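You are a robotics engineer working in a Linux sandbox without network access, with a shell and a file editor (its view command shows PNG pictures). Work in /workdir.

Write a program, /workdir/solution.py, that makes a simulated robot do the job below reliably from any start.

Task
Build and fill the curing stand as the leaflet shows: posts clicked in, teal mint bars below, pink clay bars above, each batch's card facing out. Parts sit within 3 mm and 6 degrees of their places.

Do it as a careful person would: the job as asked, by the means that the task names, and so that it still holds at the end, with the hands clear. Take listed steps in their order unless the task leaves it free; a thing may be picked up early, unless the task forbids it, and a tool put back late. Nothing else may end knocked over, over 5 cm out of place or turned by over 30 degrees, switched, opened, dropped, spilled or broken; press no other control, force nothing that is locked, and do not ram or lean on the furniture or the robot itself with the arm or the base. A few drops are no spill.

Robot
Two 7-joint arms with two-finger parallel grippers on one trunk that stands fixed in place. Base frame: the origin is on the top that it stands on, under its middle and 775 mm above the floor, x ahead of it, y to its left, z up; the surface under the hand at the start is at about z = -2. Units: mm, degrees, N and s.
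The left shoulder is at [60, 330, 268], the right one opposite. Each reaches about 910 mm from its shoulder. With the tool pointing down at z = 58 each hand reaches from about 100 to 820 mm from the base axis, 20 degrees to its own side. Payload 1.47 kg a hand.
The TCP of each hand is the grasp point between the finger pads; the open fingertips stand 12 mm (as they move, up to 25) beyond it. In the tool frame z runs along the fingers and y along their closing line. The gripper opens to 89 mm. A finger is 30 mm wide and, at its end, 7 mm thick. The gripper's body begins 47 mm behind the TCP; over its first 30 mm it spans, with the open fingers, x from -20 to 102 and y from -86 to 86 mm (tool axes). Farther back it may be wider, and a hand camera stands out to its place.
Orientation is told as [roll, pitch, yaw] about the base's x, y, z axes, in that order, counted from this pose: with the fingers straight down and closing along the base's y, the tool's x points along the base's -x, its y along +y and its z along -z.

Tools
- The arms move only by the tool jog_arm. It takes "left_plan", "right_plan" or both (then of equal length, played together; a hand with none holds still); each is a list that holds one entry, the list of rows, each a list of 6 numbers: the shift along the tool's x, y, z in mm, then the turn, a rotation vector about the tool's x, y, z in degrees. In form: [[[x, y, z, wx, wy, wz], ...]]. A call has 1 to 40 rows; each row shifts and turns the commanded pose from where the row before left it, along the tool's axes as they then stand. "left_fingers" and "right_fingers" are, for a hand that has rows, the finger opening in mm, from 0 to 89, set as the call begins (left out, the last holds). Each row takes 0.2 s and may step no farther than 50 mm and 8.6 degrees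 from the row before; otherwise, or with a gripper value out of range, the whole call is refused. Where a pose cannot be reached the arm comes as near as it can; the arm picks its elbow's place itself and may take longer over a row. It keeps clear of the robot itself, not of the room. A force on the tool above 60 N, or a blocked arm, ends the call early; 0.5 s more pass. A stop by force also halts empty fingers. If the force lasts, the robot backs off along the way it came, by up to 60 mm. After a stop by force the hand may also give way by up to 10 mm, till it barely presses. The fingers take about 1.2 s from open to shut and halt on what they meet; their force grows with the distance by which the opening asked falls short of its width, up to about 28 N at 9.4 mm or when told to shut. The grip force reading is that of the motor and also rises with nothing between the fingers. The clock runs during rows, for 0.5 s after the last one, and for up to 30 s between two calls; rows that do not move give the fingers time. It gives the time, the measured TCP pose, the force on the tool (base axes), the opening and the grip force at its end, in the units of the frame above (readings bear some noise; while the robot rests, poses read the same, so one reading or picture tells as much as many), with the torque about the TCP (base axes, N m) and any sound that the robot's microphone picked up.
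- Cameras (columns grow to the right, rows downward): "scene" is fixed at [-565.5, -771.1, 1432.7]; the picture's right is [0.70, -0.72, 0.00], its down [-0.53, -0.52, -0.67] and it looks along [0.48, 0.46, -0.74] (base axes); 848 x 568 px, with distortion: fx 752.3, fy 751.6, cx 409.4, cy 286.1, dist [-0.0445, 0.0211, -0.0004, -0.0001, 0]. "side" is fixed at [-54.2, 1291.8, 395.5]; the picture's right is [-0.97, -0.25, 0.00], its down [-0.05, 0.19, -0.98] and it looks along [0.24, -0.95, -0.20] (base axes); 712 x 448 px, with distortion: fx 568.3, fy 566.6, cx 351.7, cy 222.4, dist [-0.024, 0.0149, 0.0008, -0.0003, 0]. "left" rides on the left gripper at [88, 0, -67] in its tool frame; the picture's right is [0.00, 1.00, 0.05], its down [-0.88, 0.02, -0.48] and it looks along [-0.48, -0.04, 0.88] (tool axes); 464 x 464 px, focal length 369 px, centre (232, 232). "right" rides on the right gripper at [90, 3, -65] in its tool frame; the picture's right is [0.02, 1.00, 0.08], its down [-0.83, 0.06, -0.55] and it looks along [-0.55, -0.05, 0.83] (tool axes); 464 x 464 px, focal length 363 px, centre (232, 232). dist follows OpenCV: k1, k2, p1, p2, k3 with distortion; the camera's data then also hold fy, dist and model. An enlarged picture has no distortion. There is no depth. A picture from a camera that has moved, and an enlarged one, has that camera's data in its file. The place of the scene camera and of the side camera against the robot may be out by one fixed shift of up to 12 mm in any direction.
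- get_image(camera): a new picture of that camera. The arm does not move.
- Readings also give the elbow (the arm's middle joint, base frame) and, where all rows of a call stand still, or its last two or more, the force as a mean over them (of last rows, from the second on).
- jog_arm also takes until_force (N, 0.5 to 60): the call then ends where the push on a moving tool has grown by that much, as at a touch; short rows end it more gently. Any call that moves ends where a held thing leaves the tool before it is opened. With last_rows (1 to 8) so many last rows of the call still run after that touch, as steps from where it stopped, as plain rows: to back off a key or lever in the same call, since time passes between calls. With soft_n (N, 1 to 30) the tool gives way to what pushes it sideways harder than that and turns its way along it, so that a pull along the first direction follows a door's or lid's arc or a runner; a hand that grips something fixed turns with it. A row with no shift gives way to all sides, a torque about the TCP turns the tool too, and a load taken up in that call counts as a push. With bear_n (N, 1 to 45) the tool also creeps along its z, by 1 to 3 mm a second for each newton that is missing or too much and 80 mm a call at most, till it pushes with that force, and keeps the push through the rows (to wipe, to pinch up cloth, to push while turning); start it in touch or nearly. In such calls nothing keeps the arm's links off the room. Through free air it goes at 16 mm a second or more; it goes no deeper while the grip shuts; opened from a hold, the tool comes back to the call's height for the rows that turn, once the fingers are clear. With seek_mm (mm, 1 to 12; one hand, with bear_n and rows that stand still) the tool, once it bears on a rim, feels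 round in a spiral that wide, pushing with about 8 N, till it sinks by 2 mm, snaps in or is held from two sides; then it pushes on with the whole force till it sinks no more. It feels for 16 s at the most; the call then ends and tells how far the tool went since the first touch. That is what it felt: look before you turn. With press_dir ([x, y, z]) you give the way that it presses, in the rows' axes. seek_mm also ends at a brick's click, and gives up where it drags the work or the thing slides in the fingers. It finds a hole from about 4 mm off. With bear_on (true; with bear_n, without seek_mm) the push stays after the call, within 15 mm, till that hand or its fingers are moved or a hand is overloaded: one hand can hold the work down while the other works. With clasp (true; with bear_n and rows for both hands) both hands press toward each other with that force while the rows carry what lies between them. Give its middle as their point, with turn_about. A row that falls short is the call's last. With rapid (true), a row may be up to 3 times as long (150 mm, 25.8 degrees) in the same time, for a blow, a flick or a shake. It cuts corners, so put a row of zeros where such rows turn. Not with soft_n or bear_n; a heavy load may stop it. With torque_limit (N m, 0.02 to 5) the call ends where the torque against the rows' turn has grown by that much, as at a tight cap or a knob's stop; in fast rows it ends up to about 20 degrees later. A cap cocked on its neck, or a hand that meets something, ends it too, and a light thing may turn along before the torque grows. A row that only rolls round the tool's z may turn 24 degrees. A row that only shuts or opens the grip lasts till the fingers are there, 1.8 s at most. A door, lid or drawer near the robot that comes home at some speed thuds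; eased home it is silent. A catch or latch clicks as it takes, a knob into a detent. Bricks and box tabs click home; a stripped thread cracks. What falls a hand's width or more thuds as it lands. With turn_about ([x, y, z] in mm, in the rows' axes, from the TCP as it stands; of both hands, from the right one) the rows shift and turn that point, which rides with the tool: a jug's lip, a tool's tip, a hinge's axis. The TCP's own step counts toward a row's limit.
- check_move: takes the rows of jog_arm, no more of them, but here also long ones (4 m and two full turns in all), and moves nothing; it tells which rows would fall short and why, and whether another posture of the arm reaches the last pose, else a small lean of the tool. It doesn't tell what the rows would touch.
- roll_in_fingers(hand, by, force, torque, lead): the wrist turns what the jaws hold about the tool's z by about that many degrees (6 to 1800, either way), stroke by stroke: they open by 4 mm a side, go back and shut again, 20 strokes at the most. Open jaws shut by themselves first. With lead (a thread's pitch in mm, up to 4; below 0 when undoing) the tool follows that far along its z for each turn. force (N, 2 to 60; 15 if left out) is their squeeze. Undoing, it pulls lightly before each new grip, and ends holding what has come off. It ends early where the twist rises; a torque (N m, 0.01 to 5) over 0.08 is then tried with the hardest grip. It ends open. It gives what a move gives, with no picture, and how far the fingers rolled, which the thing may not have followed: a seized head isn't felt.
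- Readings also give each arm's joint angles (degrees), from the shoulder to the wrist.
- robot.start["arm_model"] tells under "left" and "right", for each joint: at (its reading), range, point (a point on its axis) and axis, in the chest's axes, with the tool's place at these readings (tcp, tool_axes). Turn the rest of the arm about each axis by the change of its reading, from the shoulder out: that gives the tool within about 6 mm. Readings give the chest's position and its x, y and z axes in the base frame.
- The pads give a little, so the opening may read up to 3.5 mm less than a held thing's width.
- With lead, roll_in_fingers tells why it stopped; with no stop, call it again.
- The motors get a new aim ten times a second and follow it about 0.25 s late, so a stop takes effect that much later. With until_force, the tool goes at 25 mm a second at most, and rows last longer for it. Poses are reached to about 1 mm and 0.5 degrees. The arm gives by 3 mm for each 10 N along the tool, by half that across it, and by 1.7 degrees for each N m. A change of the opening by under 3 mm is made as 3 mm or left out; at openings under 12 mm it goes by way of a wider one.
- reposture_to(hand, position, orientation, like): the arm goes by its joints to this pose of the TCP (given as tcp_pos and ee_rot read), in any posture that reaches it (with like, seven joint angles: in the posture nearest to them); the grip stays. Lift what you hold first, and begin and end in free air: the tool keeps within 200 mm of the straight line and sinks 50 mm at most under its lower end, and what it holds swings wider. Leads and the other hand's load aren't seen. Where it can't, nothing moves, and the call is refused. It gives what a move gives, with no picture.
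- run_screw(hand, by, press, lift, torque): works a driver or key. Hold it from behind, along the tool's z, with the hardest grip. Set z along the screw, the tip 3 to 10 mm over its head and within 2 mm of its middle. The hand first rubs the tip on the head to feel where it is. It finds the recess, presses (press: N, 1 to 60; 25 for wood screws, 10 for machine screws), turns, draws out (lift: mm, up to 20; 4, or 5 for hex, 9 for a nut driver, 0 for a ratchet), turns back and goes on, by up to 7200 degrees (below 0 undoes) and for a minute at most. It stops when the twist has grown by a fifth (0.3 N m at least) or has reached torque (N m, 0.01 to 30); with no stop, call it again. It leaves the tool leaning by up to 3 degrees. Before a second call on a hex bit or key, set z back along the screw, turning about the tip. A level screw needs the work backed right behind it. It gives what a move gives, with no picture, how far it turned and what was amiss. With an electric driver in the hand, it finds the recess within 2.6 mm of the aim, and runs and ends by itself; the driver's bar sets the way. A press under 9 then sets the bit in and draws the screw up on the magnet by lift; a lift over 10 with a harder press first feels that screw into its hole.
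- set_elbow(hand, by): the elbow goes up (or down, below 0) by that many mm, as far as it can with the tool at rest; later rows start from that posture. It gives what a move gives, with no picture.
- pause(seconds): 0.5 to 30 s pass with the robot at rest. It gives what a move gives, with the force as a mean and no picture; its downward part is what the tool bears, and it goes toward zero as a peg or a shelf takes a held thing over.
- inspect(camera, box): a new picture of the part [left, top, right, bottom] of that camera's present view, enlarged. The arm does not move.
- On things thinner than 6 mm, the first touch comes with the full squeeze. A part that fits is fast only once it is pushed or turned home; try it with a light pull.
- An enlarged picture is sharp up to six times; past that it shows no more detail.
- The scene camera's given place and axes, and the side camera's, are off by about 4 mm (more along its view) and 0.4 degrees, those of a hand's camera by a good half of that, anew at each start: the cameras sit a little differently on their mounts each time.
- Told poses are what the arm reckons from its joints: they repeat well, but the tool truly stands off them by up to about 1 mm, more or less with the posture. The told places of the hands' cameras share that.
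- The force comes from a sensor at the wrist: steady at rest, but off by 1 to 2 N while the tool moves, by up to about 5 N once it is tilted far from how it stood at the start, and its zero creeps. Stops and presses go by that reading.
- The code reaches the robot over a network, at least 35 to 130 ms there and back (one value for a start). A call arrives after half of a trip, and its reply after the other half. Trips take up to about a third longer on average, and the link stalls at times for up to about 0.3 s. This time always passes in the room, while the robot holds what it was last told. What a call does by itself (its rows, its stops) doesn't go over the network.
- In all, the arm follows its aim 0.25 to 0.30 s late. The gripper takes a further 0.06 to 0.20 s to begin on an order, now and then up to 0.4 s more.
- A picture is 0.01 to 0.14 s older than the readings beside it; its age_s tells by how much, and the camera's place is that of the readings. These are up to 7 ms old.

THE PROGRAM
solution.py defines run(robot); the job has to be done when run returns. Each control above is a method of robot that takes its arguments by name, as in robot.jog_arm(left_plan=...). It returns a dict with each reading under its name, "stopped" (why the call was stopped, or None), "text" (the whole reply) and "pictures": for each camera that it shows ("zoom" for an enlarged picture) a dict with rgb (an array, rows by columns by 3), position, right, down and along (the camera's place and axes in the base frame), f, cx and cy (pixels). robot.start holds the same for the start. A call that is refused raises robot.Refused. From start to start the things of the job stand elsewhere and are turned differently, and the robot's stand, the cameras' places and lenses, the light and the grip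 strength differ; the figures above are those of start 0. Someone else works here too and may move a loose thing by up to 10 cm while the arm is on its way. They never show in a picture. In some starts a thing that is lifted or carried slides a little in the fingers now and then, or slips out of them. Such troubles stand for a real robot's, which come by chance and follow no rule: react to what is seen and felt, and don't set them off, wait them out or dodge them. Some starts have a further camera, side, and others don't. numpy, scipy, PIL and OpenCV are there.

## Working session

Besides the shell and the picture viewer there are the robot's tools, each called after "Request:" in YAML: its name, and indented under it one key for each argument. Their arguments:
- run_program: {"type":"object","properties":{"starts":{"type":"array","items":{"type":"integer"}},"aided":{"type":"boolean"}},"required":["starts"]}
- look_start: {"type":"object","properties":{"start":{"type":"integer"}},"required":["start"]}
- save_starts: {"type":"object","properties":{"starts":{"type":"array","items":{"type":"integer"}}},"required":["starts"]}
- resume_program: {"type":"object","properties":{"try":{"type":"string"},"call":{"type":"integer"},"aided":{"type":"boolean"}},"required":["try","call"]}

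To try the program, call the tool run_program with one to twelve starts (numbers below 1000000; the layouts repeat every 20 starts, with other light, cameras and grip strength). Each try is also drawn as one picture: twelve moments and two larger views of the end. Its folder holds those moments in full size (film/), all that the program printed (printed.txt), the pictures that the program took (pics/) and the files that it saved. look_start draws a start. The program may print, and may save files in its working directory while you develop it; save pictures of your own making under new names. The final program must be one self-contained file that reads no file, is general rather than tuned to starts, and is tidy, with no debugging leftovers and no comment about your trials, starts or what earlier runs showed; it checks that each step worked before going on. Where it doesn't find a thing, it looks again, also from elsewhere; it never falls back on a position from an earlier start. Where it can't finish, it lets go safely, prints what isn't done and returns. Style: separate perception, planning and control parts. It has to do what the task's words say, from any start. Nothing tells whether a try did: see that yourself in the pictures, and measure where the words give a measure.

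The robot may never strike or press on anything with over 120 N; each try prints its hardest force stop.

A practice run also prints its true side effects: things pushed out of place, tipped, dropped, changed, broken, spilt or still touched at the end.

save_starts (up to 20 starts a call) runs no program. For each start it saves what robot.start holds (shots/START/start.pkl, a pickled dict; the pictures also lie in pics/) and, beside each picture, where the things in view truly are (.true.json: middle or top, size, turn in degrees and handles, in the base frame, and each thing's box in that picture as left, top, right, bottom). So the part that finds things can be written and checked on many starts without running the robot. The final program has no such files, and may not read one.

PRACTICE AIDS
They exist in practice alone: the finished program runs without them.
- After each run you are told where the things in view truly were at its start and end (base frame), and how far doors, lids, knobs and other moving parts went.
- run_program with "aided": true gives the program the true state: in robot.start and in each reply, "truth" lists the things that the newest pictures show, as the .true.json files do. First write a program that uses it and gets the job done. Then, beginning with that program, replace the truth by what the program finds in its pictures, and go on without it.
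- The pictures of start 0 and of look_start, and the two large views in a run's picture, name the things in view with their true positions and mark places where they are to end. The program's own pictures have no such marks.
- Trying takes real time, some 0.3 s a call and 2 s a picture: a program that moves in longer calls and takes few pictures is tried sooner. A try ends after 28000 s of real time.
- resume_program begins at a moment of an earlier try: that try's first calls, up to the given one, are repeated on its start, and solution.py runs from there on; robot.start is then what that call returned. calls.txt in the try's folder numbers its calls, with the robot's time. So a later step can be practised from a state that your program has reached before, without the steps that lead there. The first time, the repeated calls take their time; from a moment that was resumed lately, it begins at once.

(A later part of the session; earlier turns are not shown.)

View /workdir/v/a.png

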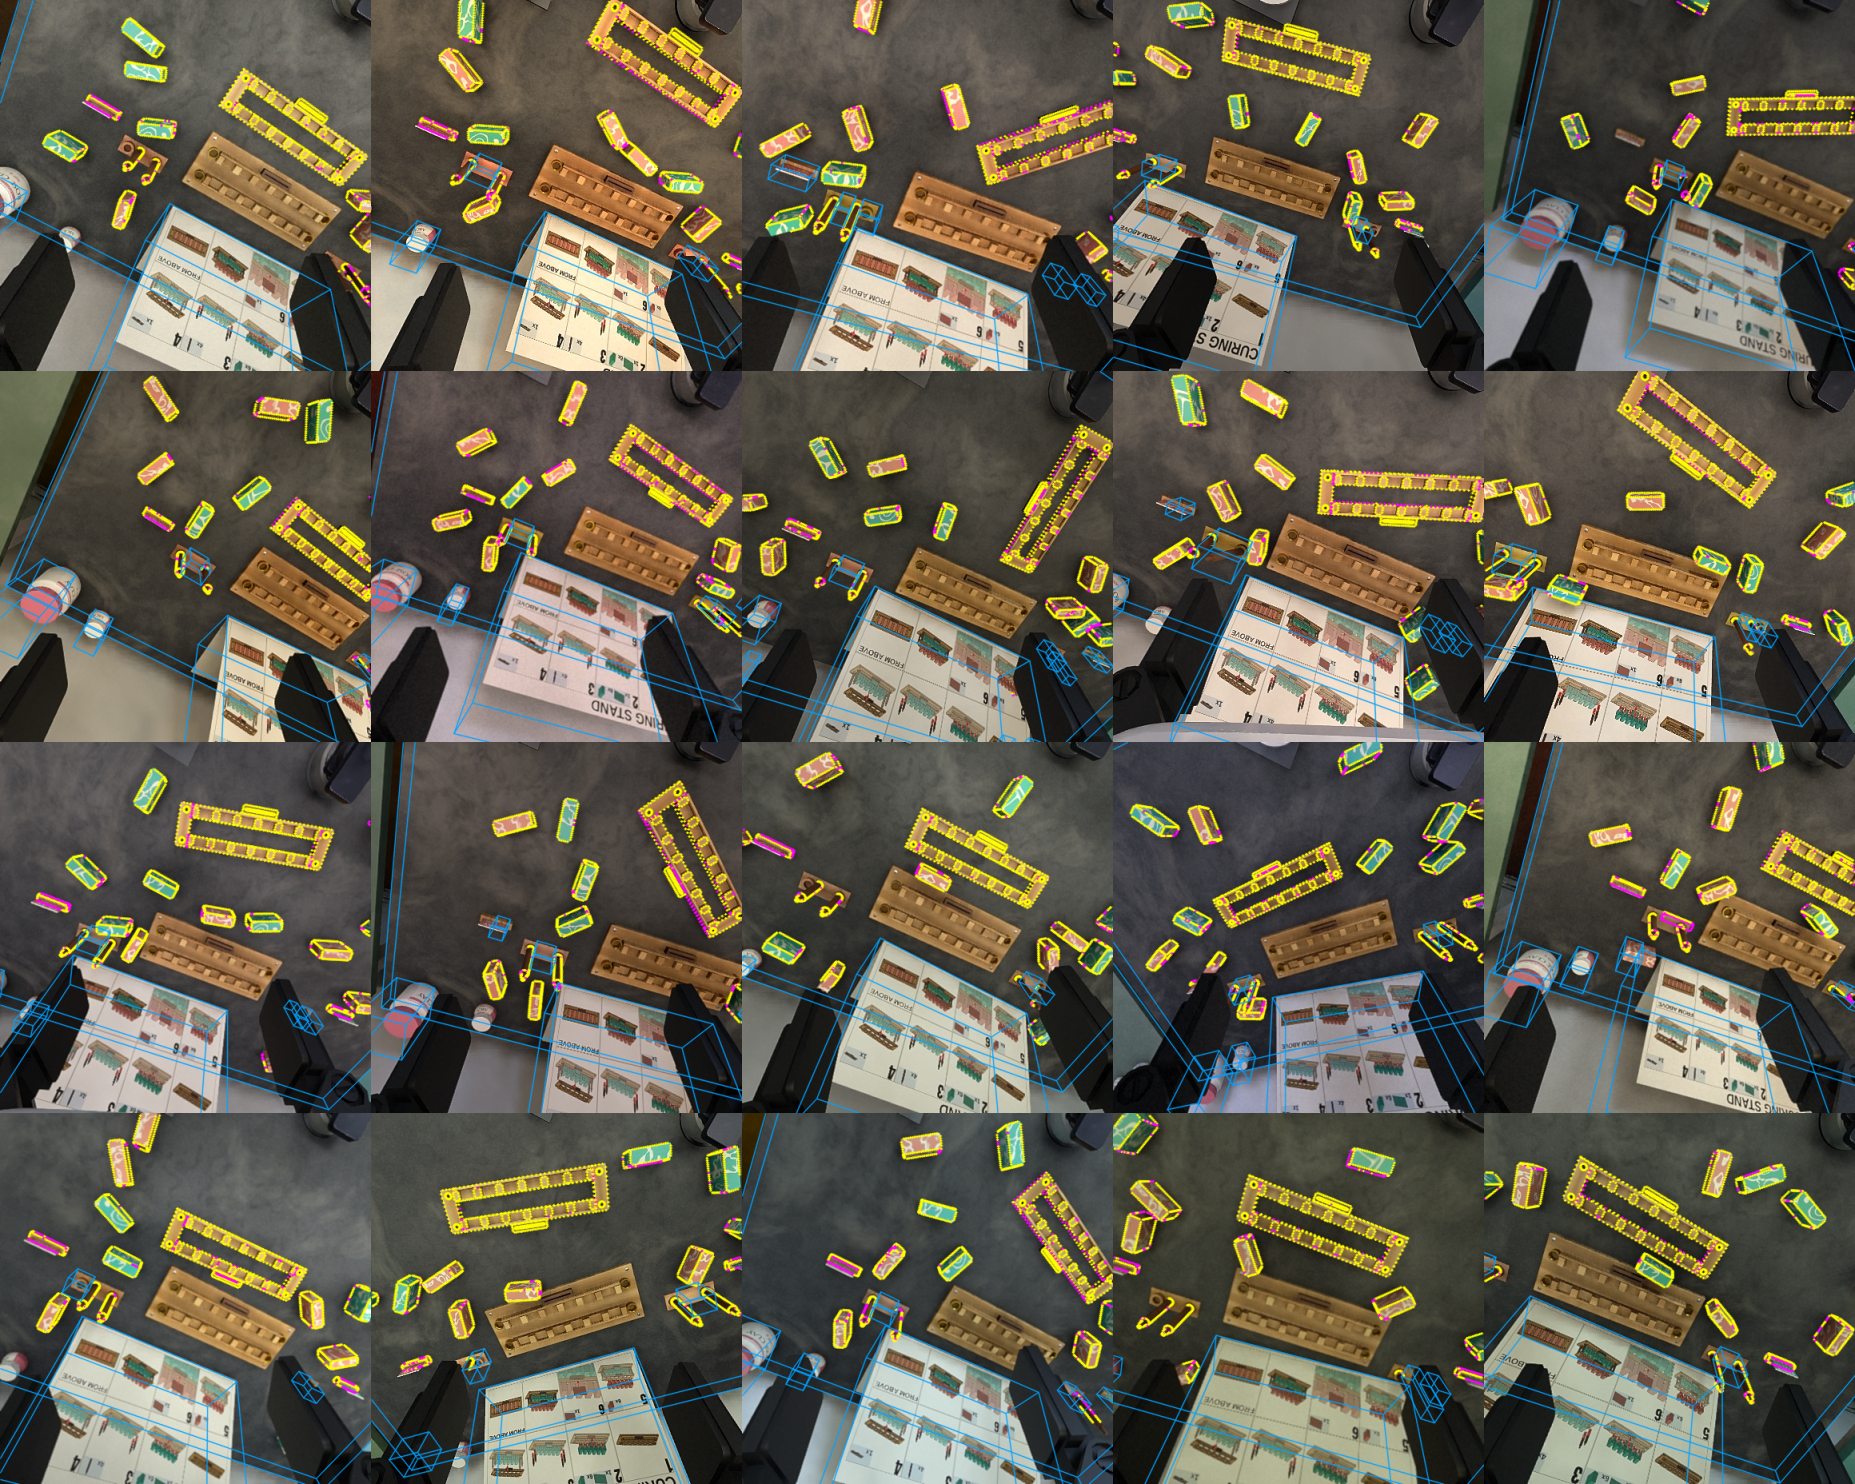

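```bash
cd /workdir && wc -l src/*.py dev/*.py
```

```text
   17 src/00_head.py
  124 src/10_geometry.py
   50 src/20_robot_model.py
   85 src/21_chain.py
  236 src/22_parts.py
  139 src/30_view.py
   52 src/31_colours.py
  141 src/32_fit.py
  169 src/33_search.py
  144 src/50_space.py
  134 src/60_arm.py
   25 dev/armfit.py
   50 dev/ba0.py
   43 dev/base0.py
  101 dev/dims.py
   32 dev/dims2.py
   23 dev/kin0.py
   34 dev/lib.py
   37 dev/mini.py
    8 dev/mont.py
    8 dev/o1.py
   24 dev/ortho0.py
   17 dev/phys_head.py
   24 dev/t_base.py
   21 dev/t_search.py
   57 dev/tail_data.py
   45 dev/tail_phys.py
   47 dev/tail_phys2.py
 1887 total
```

```bash
cd /workdir && cat src/00_head.py src/10_geometry.py src/20_robot_model.py src/21_chain.py
```

```text
"""Builds and fills the soap curing stand with two arms.

The leaflet's order is kept: mint bars and mint card, posts, upper shelf, clay bars, clay card.
The file has five parts: geometry, part models, perception, planning and control.
Lengths are in mm, angles in degrees, and a pose is a 4 x 4 matrix in the base frame.
"""
import itertools
from dataclasses import dataclass, field
from functools import cached_property

import cv2
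import numpy as np
from scipy import ndimage
from scipy.optimize import least_squares
from scipy.sparse import csgraph
from scipy.spatial.transform import Rotation

# ======================================================================================
# Geometry
# ======================================================================================

HANDS = ("left", "right")
EX, EY, EZ = np.eye(3)
TOOL_DOWN = np.diag([-1.0, 1.0, -1.0, 1.0])
CORNER_SIGNS = np.array(list(itertools.product((-1.0, 1.0), repeat=3)))


def unit(vectors):
    vectors = np.asarray(vectors, float)
    return vectors / np.maximum(np.linalg.norm(vectors, axis=-1, keepdims=True), 1e-9)


def wrap(angle, period=360.0):
    return (angle + period / 2) % period - period / 2


def heading(vector):
    return float(np.degrees(np.arctan2(vector[1], vector[0])))


def shift(x=0.0, y=0.0, z=0.0):
    pose = np.eye(4)
    pose[:3, 3] = x, y, z
    return pose


def turn(x=0.0, y=0.0, z=0.0):
    """The pose that turns by a rotation vector."""
    pose = np.eye(4)
    pose[:3, :3] = cv2.Rodrigues(np.radians(np.array([x, y, z], float)))[0]
    return pose


def nudge(step):
    """The pose for three shifts and a rotation vector."""
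    return shift(*step[:3]) @ turn(*step[3:6])


def inverse(pose):
    result = np.eye(4)
    result[:3, :3] = pose[:3, :3].T
    result[:3, 3] = -pose[:3, :3].T @ pose[:3, 3]
    return result


def step_between(start, end):
    """The six numbers for which start @ nudge(step) is end."""
    relative = inverse(start) @ end
    return np.r_[relative[:3, 3], Rotation.from_matrix(relative[:3, :3]).as_rotvec(degrees=True)]


def blend(start, end, share):
    return start @ nudge(share * step_between(start, end))


def apply(pose, points):
    return np.asarray(points, float) @ pose[:3, :3].T + pose[:3, 3]


def origin(pose):
    return pose[:3, 3]


def level_pose(position, yaw):
    return shift(*position) @ turn(z=yaw)


def levelled(pose):
    return level_pose(origin(pose), heading(pose[:3, 0]))


def tool_pose(position, yaw, pitch=0.0):
    """Fingers down; a positive pitch brings the hand's camera to look more steeply down."""
    return level_pose(position, yaw) @ turn(y=pitch) @ TOOL_DOWN


def raised(pose, height):
    return shift(z=height) @ pose


def angle_between(a, b):
    return float(np.degrees(np.arccos(np.clip(unit(a) @ unit(b), -1.0, 1.0))))


@dataclass(eq=False)
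class Box:
    """A cuboid around the origin of its pose."""
    pose: np.ndarray
    size: np.ndarray

    @classmethod
    def spanning(cls, frame, low, high):
        low, high = np.array(low, float), np.array(high, float)
        return cls(frame @ shift(*(low + high) / 2), abs(high - low))

    def corners(self):
        return apply(self.pose, CORNER_SIGNS * self.size / 2)

    def distance(self, points):
        """Signed distance of points from the surface."""
        beyond = abs((points - origin(self.pose)) @ self.pose[:3, :3]) - self.size / 2
        return np.linalg.norm(np.maximum(beyond, 0), axis=-1) + np.minimum(beyond.max(-1), 0)

    def surface(self, spacing):
        """Points that cover the faces."""
        axes = [np.linspace(-1, 1, max(2, int(np.ceil(side / spacing)) + 1)) for side in self.size]
        grid = np.stack(np.meshgrid(*axes, indexing="ij"), -1).reshape(-1, 3)
        return apply(self.pose, grid[abs(grid).max(1) == 1] * self.size / 2)

    def grown(self, margin):
        return Box(self.pose, self.size + 2 * margin)

    def moved(self, pose):
        return Box(pose @ self.pose, self.size)


def stack_boxes(boxes):
    return (np.array([box.pose for box in boxes]).reshape(-1, 4, 4),
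            np.array([box.size / 2 for box in boxes]).reshape(-1, 3))


# ======================================================================================
# Models of the robot and the parts
# ======================================================================================

FULL_OPENING = 89.0
PAD_WIDTH = 30.0

# Balls that cover an arm: link, centre in the link's frame, radius.
ARM_BALLS = np.array([
    (0, 0, 0, -235, 48), (0, 0, 0, -190, 47), (0, 0, 0, -145, 47), (0, 0, 0, -100, 48),
    (0, 0, 18, -55, 50), (0, 0, -18, -55, 50), (0, 0, 40, 0, 50), (0, 0, -40, 0, 50),
    (1, 0, 22, 60, 48), (1, 0, -22, 60, 48), (1, 0, 0, 120, 52), (1, 0, 0, 170, 48),
    (2, 0, 0, 220, 50), (2, 30, 0, 265, 58), (3, 0, 40, 0, 48), (3, 0, -40, 0, 48),
    (3, -45, 25, 55, 48), (3, -45, -25, 55, 48), (3, -77, 0, 115, 50), (3, -77, 0, 180, 45),
    (4, 0, 0, -105, 45), (4, 0, 0, -50, 50), (5, 0, 33, 0, 44), (5, 0, -33, 0, 44),
    (5, -40, 0, 5, 52), (5, -76, 0, 15, 44), (5, -76, 0, 70, 42)], float)
COLUMN_BALLS, WRIST_BALLS = slice(0, 12), slice(22, None)
HAND_BALLS = np.array([(0, 0, -120, 56), (0, 0, -70, 58), (0, 55, -50, 36), (0, -55, -50, 36),
                       (0, 32, 0, 34), (0, -32, 0, 34), (90, 0, -78, 30), (58, 0, -105, 20)], float)
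MAST_BALLS = np.array([(-22, 0, 25, 58), (-22, 0, 75, 58), (-95, 0, 110, 45), (-150, 0, 110, 40)]
                      + [(-25 - 0.2 * (z - 100), 0, z, 32) for z in range(130, 900, 45)]
                      + [(-130, y, 900, 90) for y in (-50, 50)], float)


def fingertip_depth(opening):
    """How far the fingertips stand beyond the TCP; they swing on links."""
    return np.sqrt(55.0 ** 2 - (opening / 2 - 9.3) ** 2) - 30.0


def finger_boxes(opening):
    """Pads, their backs and the knuckles in the tool frame."""
    tip, inner, boxes = fingertip_depth(opening), opening / 2, []
    for side in (1, -1):
        for half_width, start, end, top, bottom in ((15, 0, 6.5, -39, 0), (9, 5, 12.5, -39, -6),
                                                    (15.5, 1.5, 17, -62, -38)):
            boxes.append(Box.spanning(np.eye(4), (-half_width, side * (inner + start), tip + top),
                                      (half_width, side * (inner + end), tip + bottom)))
    return boxes


def hand_boxes(opening):
    """Links, body and camera of a gripper in the tool frame."""
    tip, inner = fingertip_depth(opening), opening / 2
    spans = [((-26, -54, -95), (34, 54, -42)), ((-38, -52, -150), (38, 52, -95)),
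             ((-57, -22, -119), (-30, 22, -80)), ((68, -22, -100), (112, 22, -52)),
             ((35, -10, -128), (80, 10, -88))]
    spans += [((-8, side * (inner + 12), -86), (8, side * (50 + 0.8 * inner), tip - 50)) for side in (1, -1)]
    return [Box.spanning(np.eye(4), low, high) for low, high in spans]


class Chain:
    """Kinematics of one arm. All methods take stacks of postures, one in each row."""
    LINKS = np.array([[0, 0, 0], [0, 0, 0], [52.5, 0, 293], [-77.5, 0, 342.5],
                      [0, 0, 0], [-76, 0, 97], [0, 0, 150]], float)

    def __init__(self, model, chest):
        self.shoulder = np.array(model["point"][0]) + chest
        self.limits = np.array(model["range"])
        self.sense = np.ones(7)
        self.sense[::2] = np.sign(model["axis"][0][2])

    def frames(self, joints):
        """Axes of each link, and the point where it ends."""
        angles = np.radians(np.atleast_2d(joints) * self.sense)
        axes = np.tile(np.eye(3), (len(angles), 1, 1))
        point = np.tile(self.shoulder, (len(angles), 1))
        all_axes, ends = [], []
        for index, link in enumerate(self.LINKS):
            a, b = (2, 0) if index % 2 else (0, 1)
            cos, sin = np.cos(angles[:, index, None]), np.sin(angles[:, index, None])
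            first, second = axes[:, :, a], axes[:, :, b]
            axes = axes.copy()
            axes[:, :, a], axes[:, :, b] = cos * first + sin * second, cos * second - sin * first
            point = point + axes @ link
            all_axes.append(axes)
            ends.append(point)
        return np.stack(all_axes, 1), np.stack(ends, 1)

    def tool(self, joints):
        axes, ends = self.frames(joints)
        poses = np.tile(np.eye(4), (len(axes), 1, 1))
        poses[:, :3, :3] = axes[:, 6] * [-1, -1, 1]
        poses[:, :3, 3] = ends[:, 6]
        return poses

    def balls(self, joints):
        """Centres of the balls that cover the arm."""
        axes, ends = self.frames(joints)
        links = ARM_BALLS[:, 0].astype(int)
        return ends[:, np.maximum(links - 1, 0)] + np.einsum("nbij,bj->nbi", axes[:, links], ARM_BALLS[:, 1:4])

    def body(self, joints):
        """Centre and radius of each ball that covers the arm and its hand in one posture."""
        hand = apply(self.tool(joints)[0], HAND_BALLS[:, :3])
        return np.r_[np.c_[self.balls(joints)[0], ARM_BALLS[:, 4]], np.c_[hand, HAND_BALLS[:, 3]]]

    def solve(self, pose, seeds, keep_elbow=False, rounds=25):
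        """The postures nearest to the seeds that give the pose, and which of them do."""
        joints = np.array(np.atleast_2d(seeds), float)
        for _ in range(rounds):
            axes, ends = self.frames(joints)
            twist = pose[:3, :3] @ (axes[:, 6] * [-1, -1, 1]).transpose(0, 2, 1)
            error = np.c_[(origin(pose) - ends[:, 6]) / 1000, Rotation.from_matrix(twist).as_rotvec()]
            reached = abs(error).max(1) < 3e-4
            if reached.all():
                break
            spins = np.stack([axes[:, i, :, 1 if i % 2 else 2] for i in range(7)], 1) * self.sense[:, None]
            levers = (ends[:, 6:] - ends[:, [0, 0, 1, 2, 3, 4, 5]]) / 1000
            columns = np.concatenate([np.cross(spins, levers), spins], 2)
            if keep_elbow:
                columns[:, 2] = 0
            normal = columns.transpose(0, 2, 1) @ columns + 2e-5 * np.eye(6)
            change = np.degrees(columns @ np.linalg.solve(normal, error[:, :, None]))[:, :, 0]
            joints += change / np.maximum(1, abs(change).max(1, keepdims=True) / 25)
        return joints, reached

    def slack(self, joints):
        """How far each joint is from the nearer end of its range."""
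        return np.minimum(joints - self.limits[:, 0], self.limits[:, 1] - joints)

    def postures(self, pose):
        """Elbow-up postures for a pose, with the elbow swung out by different amounts."""
        swings = np.array([0, 15, -15, 30, -30, 50, -50, 75, -75], float)
        flange = origin(pose) - self.LINKS[6, 2] * pose[:3, 2] - self.shoulder
        reach = np.hypot(flange[0], flange[1])
        lift, fold = (np.interp(reach, [200, 450, 700], ends) for ends in ([-35, 5, 60], [160, 115, 40]))
        seeds = np.array([[heading(flange) - swing, lift, swing, fold, 0, 180 - lift - fold, 0]
                          for swing in swings]) * self.sense
        local = np.einsum("nij,i->nj", self.tool(seeds)[:, :3, :3], pose[:3, 0])
        seeds[:, 6] = np.degrees(np.arctan2(local[:, 1], local[:, 0])) * self.sense[6]
        joints, reached = self.solve(pose, seeds, keep_elbow=True, rounds=14)
        joints[:, ::2] = wrap(joints[:, ::2])
        return joints[reached & (self.slack(joints).min(1) > 2.5)]
```

```bash
cd /workdir && cat src/22_parts.py src/30_view.py src/31_colours.py
```

```text
@dataclass
class Edges:
    """Points on edges. On an outline, outward leads away from the part; elsewhere it is zero."""
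    points: np.ndarray
    tangents: np.ndarray
    outward: np.ndarray

    @classmethod
    def join(cls, pieces):
        return cls(*(np.concatenate(column) for column in zip(*(vars(piece).values() for piece in pieces))))

    @classmethod
    def line(cls, start, end, outward=(0, 0, 0), spacing=4.0):
        count = max(2, round(np.linalg.norm(end - start) / spacing))
        points = start + (end - start) * (np.arange(count)[:, None] + 0.8) / (count + 0.6)
        return cls(points, np.tile(unit(end - start), (count, 1)), np.tile(outward, (count, 1)))

    @classmethod
    def circle(cls, centre, radius, count=20):
        angles = np.arange(count) * 2 * np.pi / count
        spokes = np.c_[np.cos(angles), np.sin(angles), np.zeros(count)]
        return cls(centre + radius * spokes, np.cross(EZ, spokes), 0 * spokes)

    @classmethod
    def top_of(cls, box, spacing=4.0):
        corners = box.corners()[[1, 3, 7, 5]]
        return cls.join([cls.line(corners[i - 1], corners[i], spacing=spacing) for i in range(4)])

    @classmethod
    def of_box(cls, box, eye, rounding=0.0, spacing=4.0, creases=True):
        """The edges that an eye sees of a cuboid with rounded edges."""
        eye, half, pieces = apply(inverse(box.pose), eye), box.size / 2 - rounding, []
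        for along, first, second in ((EX, EY, EZ), (EY, EZ, EX), (EZ, EX, EY)):
            for a, b in itertools.product((first, -first), (second, -second)):
                middle = (a + b) * half
                faces_seen = sum((eye - middle) @ face > rounding for face in (a, b))
                outward = unit(np.cross(along, eye - middle)) * (faces_seen == 1)
                outward *= np.sign(outward @ (a + b))
                if faces_seen == 1 or (faces_seen == 2 and creases):
                    middle = middle + rounding * (outward if faces_seen == 1 else unit(a + b))
                    ends = apply(box.pose, [middle - along * half, middle + along * half])
                    pieces.append(cls.line(*ends, box.pose[:3, :3] @ outward, spacing))
        return cls.join(pieces)


def lattice(xs, ys, zs):
    return np.array(list(itertools.product(xs, ys, zs)), float)


class Shape:
    """A part as it is drawn, stretched by the scale that is measured on the stand."""
    SOLIDS = []
    SYMMETRIES = [np.eye(4)]

    def __init__(self, scale):
        self.scale = scale
        self.boxes = [self.box(*corners) for corners in self.SOLIDS]

    def box(self, low, high):
        return Box.spanning(np.eye(4), low * self.scale, high * self.scale)

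    def circle(self, centre, radius, count=20):
        return Edges.circle(centre * self.scale, radius * self.scale[0], count)

    @cached_property
    def probes(self):
        """Points just inside and just outside of the part."""
        inside = np.concatenate([box.grown(-3.0).surface(22) for box in self.boxes])
        outside = np.concatenate([box.grown(4.0).surface(30) for box in self.boxes])
        return inside, outside[np.min([box.distance(outside) for box in self.boxes], 0) > 3.9]

    def underside(self, pose):
        return min(apply(pose, box.corners())[:, 2].min() for box in self.boxes)


class Bar(Shape):
    """A soap bar on its long edge, with x across its thickness."""
    SOLIDS = [((-12.5, -35, -27.5), (12.5, 35, 27.5))]
    SYMMETRIES = [np.eye(4), turn(x=180), turn(y=180), turn(z=180)]
    STANCES = [(stance, range(0, 180, 9)) for stance in (np.eye(4), turn(y=90), turn(x=90))]

    def edges(self, eye):
        return Edges.of_box(self.boxes[0], eye, rounding=2.0)


class Post(Shape):
    """A round post, from its shoulder down, with the pin above."""
    RADIUS, LENGTH, PIN_RADIUS, PIN_LENGTH = 8.0, 100.0, 4.8, 19.0
    SOLIDS = [((-7.2, -7.2, -LENGTH), (7.2, 7.2, 0)), ((-4.3, -4.3, 0), (4.3, 4.3, PIN_LENGTH))]
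    STANCES = [(np.eye(4), [0]), (turn(y=90), range(0, 360, 6))]

    def edges(self, eye):
        across = unit(np.cross(eye, EZ))
        pieces = [self.circle((0, 0, 0), self.RADIUS), self.circle((0, 0, self.PIN_LENGTH), 2.8, 10),
                  self.circle((0, 0, 1.2 - self.LENGTH), self.RADIUS)]
        for side in (across, -across):
            for radius, low, high in ((self.RADIUS, -self.LENGTH, 0), (self.PIN_RADIUS, 0, 15.7)):
                ends = (radius * side + np.outer([low, high], EZ)) * self.scale
                pieces.append(Edges.line(*ends, side))
        return Edges.join(pieces)

    @cached_property
    def probes(self):
        heights = np.arange(-80, 0, 15)
        around = np.r_[lattice((-13, 13), [0], heights), lattice([0], (-13, 13), heights), lattice((-9, 9), (-9, 9), [14, 27])]
        return lattice([0], [0], np.arange(-82, 15, 8)) * self.scale, around * self.scale


class Card(Shape):
    """A card above the middle of its lower edge, printed on the side toward -y."""
    WIDTH, HEIGHT = 60.0, 42.0
    SOLIDS = [((-WIDTH / 2, -1.05, 0), (WIDTH / 2, 1.05, HEIGHT))]

    def edges(self, eye):
        edges = Edges.of_box(self.boxes[0], eye, spacing=3.0)
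        return Edges(edges.points, edges.tangents, 0 * edges.outward)


class CardRest(Shape):
    """The block that a card waits in."""
    SLOT_FLOOR = 4.0
    SOLIDS = [((-36, -8, 0), (36, 8, 14))]
    STANCES = [(np.eye(4), range(0, 180, 5))]

    def edges(self, eye):
        return Edges.of_box(self.boxes[0], eye)


class Rack(Shape):
    """Two rails with six pockets, and a card holder at the front, toward -y."""
    POCKET_FLOOR, SLOT_FLOOR, SLOT_MOUTH, SLOT_LINE, SLOT_LENGTH = 12.0, 4.0, 14.0, -50.0, 61.6
    POCKETS = np.arange(-110.0, 111.0, 44.0)
    CORNERS = lattice((-150, 150), (30, -30), [0])
    SOLIDS = [((-138, 18, 0), (138, 42, 21)), ((-138, -42, 0), (138, -18, 21)), ((-36, -58, 0), (36, -42, 14))]

    @cached_property
    def dividers(self):
        return [self.box((max(x - 6.7, -136.1), side * 18, 12), (min(x + 6.7, 136.1), side * 35.8, 21.15))
                for x in np.arange(-132, 133, 44) for side in (1, -1)]

    @cached_property
    def fences(self):
        return [self.box((-138, side * 37.2, 12), (138, side * 40.5, 20.2)) for side in (1, -1)]

    @cached_property
    def rails(self):
        return [self.box((-138, side * 18, 0), (138, side * 42, 12)) for side in (1, -1)]

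    @cached_property
    def slot(self):
        return self.box((-self.SLOT_LENGTH / 2, self.SLOT_LINE - 1.8, self.SLOT_FLOOR),
                        (self.SLOT_LENGTH / 2, self.SLOT_LINE + 1.8, self.SLOT_MOUTH))

    @cached_property
    def screens(self):
        return self.dividers + self.fences + self.rails + self.boxes[2:]

    @cached_property
    def marks(self):
        return Edges.join([Edges.top_of(box, 6.0) for box in self.dividers] + [Edges.top_of(self.boxes[2])]
                          + [Edges.top_of(self.slot, 2.5)])


class Shelf(Rack):
    """The upper shelf, above the middle of its underside."""
    SOLIDS = Rack.SOLIDS + [((side * 138, -42, 0), (side * 163, 42, 12)) for side in (1, -1)]
    STANCES = [(np.eye(4), range(first, first + 180, 3)) for first in (0, 180)]

    def edges(self, eye):
        holes = [self.circle(corner + 12 * EZ, 5.5, 16) for corner in self.CORNERS]
        frame = [Edges.of_box(box, eye, spacing=9.0) for box in self.rails + self.boxes[3:]]
        return Edges.join([self.marks] + holes + frame)

    @cached_property
    def probes(self):
        inside = np.r_[lattice(np.linspace(-132, 132, 9), (-35, -25, 25, 35), [10]), lattice((-150, 150), (-12, 12), [10])]
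        outside = np.r_[lattice((-125, -90, -55, 55, 90, 125), (-52, -7, 7, 52), [10]), lattice((-172, 172), (-25, 0, 25), [10])]
        return inside * self.scale, outside * self.scale


class Base(Rack):
    """The lower rack, above the middle of the board that is screwed to the table."""
    THICKNESS, SOCKET_DEPTH = 14.0, 14.0
    SOLIDS = Rack.SOLIDS + [((-175, -68, -THICKNESS), (175, 68, 0))]

    def edges(self, eye):
        rings = [self.circle(corner + self.SOCKET_DEPTH * EZ, radius, 24) for corner in self.CORNERS for radius in (11.8, 9.7)]
        screws = [self.circle(spot, 3.6, 12) for spot in lattice((-163, 163), (-57, 57), [0.7])]
        board = Edges.of_box(self.boxes[3], eye, rounding=2.5, spacing=7.0, creases=False)
        return Edges.join([self.marks, board] + rings + screws)

    @cached_property
    def probes(self):
        outside = np.r_[lattice(np.arange(-160, 161, 40), (-75, 75), [-7]), lattice((-182, 182), np.arange(-60, 61, 20), [-7])]
        return lattice(np.linspace(-169, 169, 6), (-63, 0, 63), [-2]) * self.scale, outside * self.scale


class Fingertips:
    """The edges of the fingers that their own camera sees, in the tool frame."""
    LINES = [((-11, 0, -1.5), (11, 0, -1.5), 1.5), ((-14.3, 0, -4), (-14.3, 0, -28), 2.0),
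             ((14.4, 2.8, -0.6), (14.4, 5.3, -0.6), 0.3), ((9, 12.6, -9), (9, 12.6, -28), 4.0)]
    boxes = []

    def __init__(self, opening):
        self.corner = np.array([0, opening / 2, fingertip_depth(opening)])

    def edges(self, eye):
        return Edges.join([Edges.line((self.corner + start) * side, (self.corner + end) * side, spacing=spacing)
                           for start, end, spacing in self.LINES for side in ((1, 1, 1), (1, -1, 1))])


@dataclass(eq=False)
class Thing:
    """A part at its place. Its colour is one of those that Colours knows."""
    name: str
    shape: Shape
    colour: str
    pose: np.ndarray = None

    @property
    def boxes(self):
        return [box.moved(self.pose) for box in self.shape.boxes]

    @property
    def screens(self):
        """The cuboids that hide what lies behind the thing."""
        return [box.moved(self.pose) for box in getattr(self.shape, "screens", self.shape.boxes)]

    @property
    def position(self):
        return origin(self.pose)

    def at(self, pose):
        return Thing(self.name, self.shape, self.colour, pose)


# ======================================================================================
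# Perception: pictures
# ======================================================================================

def camera_pose(picture):
    left, _, right = np.linalg.svd(np.c_[picture["right"], picture["down"], picture["along"]])
    pose = shift(*picture["position"])
    pose[:3, :3] = left @ right
    return pose


@dataclass(eq=False)
class Mount:
    """Where a camera is told to sit on its hand, and the correction found for that."""
    told: np.ndarray = field(default_factory=lambda: np.eye(4))
    correction: np.ndarray = field(default_factory=lambda: np.eye(4))

    @property
    def pose(self):
        return self.told @ self.correction


class View:
    """A picture without distortion, with its camera and the parts of the robot that it shows."""

    def __init__(self, picture, robot_balls, mount=None, opening=None):
        self.focal = np.array([picture["f"], picture.get("fy", picture["f"])], float)
        self.centre = np.array([picture["cx"], picture["cy"]]) - 0.5
        self.rgb = np.ascontiguousarray(picture["rgb"], np.uint8)
        if np.any(picture.get("dist", 0)):
            self.rgb = cv2.undistort(self.rgb, self.lens, np.array(picture["dist"], float))
        self.size = np.array(self.rgb.shape[1::-1])
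        self.told = camera_pose(picture)
        self.mount = mount or Mount()
        self.opening = opening
        self.robot_balls = robot_balls

    @property
    def lens(self):
        return np.c_[np.diag([*self.focal, 0.0])[:, :2], [*self.centre, 1.0]]

    @property
    def on_hand(self):
        return self.opening is not None

    @property
    def pose(self):
        return self.told @ self.mount.correction

    @property
    def eye(self):
        return origin(self.pose)

    @property
    def tool(self):
        return self.told @ inverse(self.mount.told)

    @property
    def matrix(self):
        """From points in the base frame to pixels, both homogeneous."""
        return self.lens @ inverse(self.pose)[:3]

    def project(self, points):
        local = apply(inverse(self.pose), points)
        return local[..., :2] / np.maximum(local[..., 2:], 1e-3) * self.focal + self.centre

    def rays(self, pixels):
        flat = (np.asarray(pixels, float) - self.centre) / self.focal
        return unit(np.concatenate([flat, np.ones_like(flat[..., :1])], -1) @ self.pose[:3, :3].T)

    def on_level(self, pixels, height):
        rays = self.rays(pixels)
        return self.eye + rays * (height - self.eye[2]) / np.minimum(rays[..., 2:], -1e-3)

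    def pixels_per_mm(self, point):
        return self.focal[0] / max(apply(inverse(self.pose), point)[2], 1.0)

    def sample(self, image, pixels):
        """Values of an image at pixel positions of any shape; zero outside."""
        flat = np.clip(pixels, -9, 9999).astype(np.float32).reshape(-1, 2)
        padded = np.resize(flat, (-(-max(len(flat), 1) // 1024), 1024, 2))
        values = cv2.remap(image, padded, None, cv2.INTER_LINEAR)
        return values.reshape(-1, *image.shape[2:])[:len(flat)].reshape(pixels.shape[:-1] + image.shape[2:])

    def paint(self, canvas, points, value=1):
        """Fills the outline of the convex body that has these points."""
        local = apply(inverse(self.pose), points)
        front, behind = local[local[:, 2] >= 15], local[local[:, 2] < 15]
        if len(front) and len(behind):
            share = (front[:, None, 2:] - 15) / (front[:, None, 2:] - behind[:, 2:])
            front = np.r_[front, (front[:, None] + share * (behind - front[:, None])).reshape(-1, 3)]
        if len(front):
            pixels = front[:, :2] / front[:, 2:] * self.focal + self.centre
            cv2.fillConvexPoly(canvas, cv2.convexHull(np.round(pixels * 8).astype(np.int32)), value, shift=3)
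        return canvas

    def cover(self, boxes):
        """Which pixels the boxes cover."""
        canvas = np.zeros(self.rgb.shape[:2], np.uint8)
        for box in boxes:
            self.paint(canvas, box.corners())
        return canvas

    @cached_property
    def clear(self):
        """One where the picture does not show the robot."""
        own = finger_boxes(self.opening) + hand_boxes(self.opening)[-2:] if self.on_hand else []
        robot = self.cover([box.grown(1.0).moved(self.tool) for box in own])
        for ball in self.robot_balls:
            if np.linalg.norm(ball[:3] - self.eye) > 1.2 * ball[3]:
                self.paint(robot, ball[:3] + 1.15 * ball[3] * BALL_POINTS)
        robot[[0, -1]] = robot[:, [0, -1]] = 1
        return (1 - robot).astype(np.float32)

    def shows(self, points):
        return self.sample(self.clear, self.project(points)) > 0.99

    @cached_property
    def smooth(self):
        return cv2.GaussianBlur(self.rgb.astype(np.float32), (0, 0), 0.9)

    @cached_property
    def colours(self):
        return Colours(self.rgb, self.clear)


BALL_POINTS = unit([step for step in itertools.product((-1, 0, 1), repeat=3) if any(step)])


def hidden(eye, points, boxes):
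    """Which points lie behind or inside one of the boxes, seen from the eye."""
    poses, halves = stack_boxes(boxes)
    starts = np.einsum("ki,kij->jk", eye - poses[:, :3, 3], poses[:, :3, :3])[..., None]
    ways = poses[:, :3, :3].transpose(2, 0, 1) @ (points - eye).T + 1e-9
    low, high = (-halves.T[..., None] - starts) / ways, (halves.T[..., None] - starts) / ways
    enter, leave = np.minimum(low, high).max(0), np.maximum(low, high).min(0)
    return ((enter < leave) & (enter < 1) & (leave > 0)).any(0)


def ramp(values, zero, one):
    return np.clip((values - zero) / (one - zero), 0, 1).astype(np.float32)


class Colours:
    """How well each pixel fits each material, once the grey table has set the white balance."""

    def __init__(self, rgb, clear):
        logs = np.log(cv2.GaussianBlur(rgb.astype(np.float32), (0, 0), 0.8) + 6)
        tint, light = -np.diff(logs, axis=2), logs.mean(2)
        used = clear[::4, ::4] > 0
        tints, lights, cast = tint[::4, ::4][used], light[::4, ::4][used], np.zeros(2)
        for radius in (0.3, 0.15, 0.1):
            apart = np.linalg.norm(tints - cast, axis=1)
            grey = apart <= max(radius, np.percentile(apart, 2))
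            cast = np.median(tints[grey], 0)
        self.red, self.yellow = np.moveaxis(tint - cast, 2, 0)
        self.light = light - min(np.percentile(lights[grey], 30), np.log(105))
        self.chroma = np.hypot(self.red, self.yellow)

    @cached_property
    def table(self):
        return ramp(self.chroma, 0.17, 0.09) * ramp(self.light, 0.75, 0.5)

    @cached_property
    def white(self):
        return ramp(self.chroma, 0.27, 0.17) * ramp(self.light, 0.45, 0.7)

    @cached_property
    def mint(self):
        return np.maximum(ramp(self.red, -0.06, -0.22), 0.6 * self.white)

    @cached_property
    def clay(self):
        pink = ramp(self.red, 0.07, 0.18) * ramp(self.yellow - 0.45 * self.red, 0.14, 0.06)
        return np.maximum(pink * ramp(self.light + 2 * self.chroma, 0.3, 0.6), 0.6 * self.white)

    @cached_property
    def wood(self):
        return ramp(self.chroma, 0.14, 0.26) * ramp(self.yellow - 0.8 * self.red, 0.0, 0.1) * ramp(self.red, 0.0, 0.08)

    @cached_property
    def brown(self):
        warm = ramp(self.red, 0.08, 0.18) * ramp(self.yellow - 0.3 * self.red, -0.02, 0.06)
        return warm * ramp(self.light + 1.5 * self.yellow, 0.85, 0.55)

    def evidence(self, colour):
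        """From 1 for that colour to -1 for bare table; other things, which may hide it, lie between."""
        fit = getattr(self, colour)
        return fit - (1 - fit) * (0.3 + 0.7 * self.table)
```

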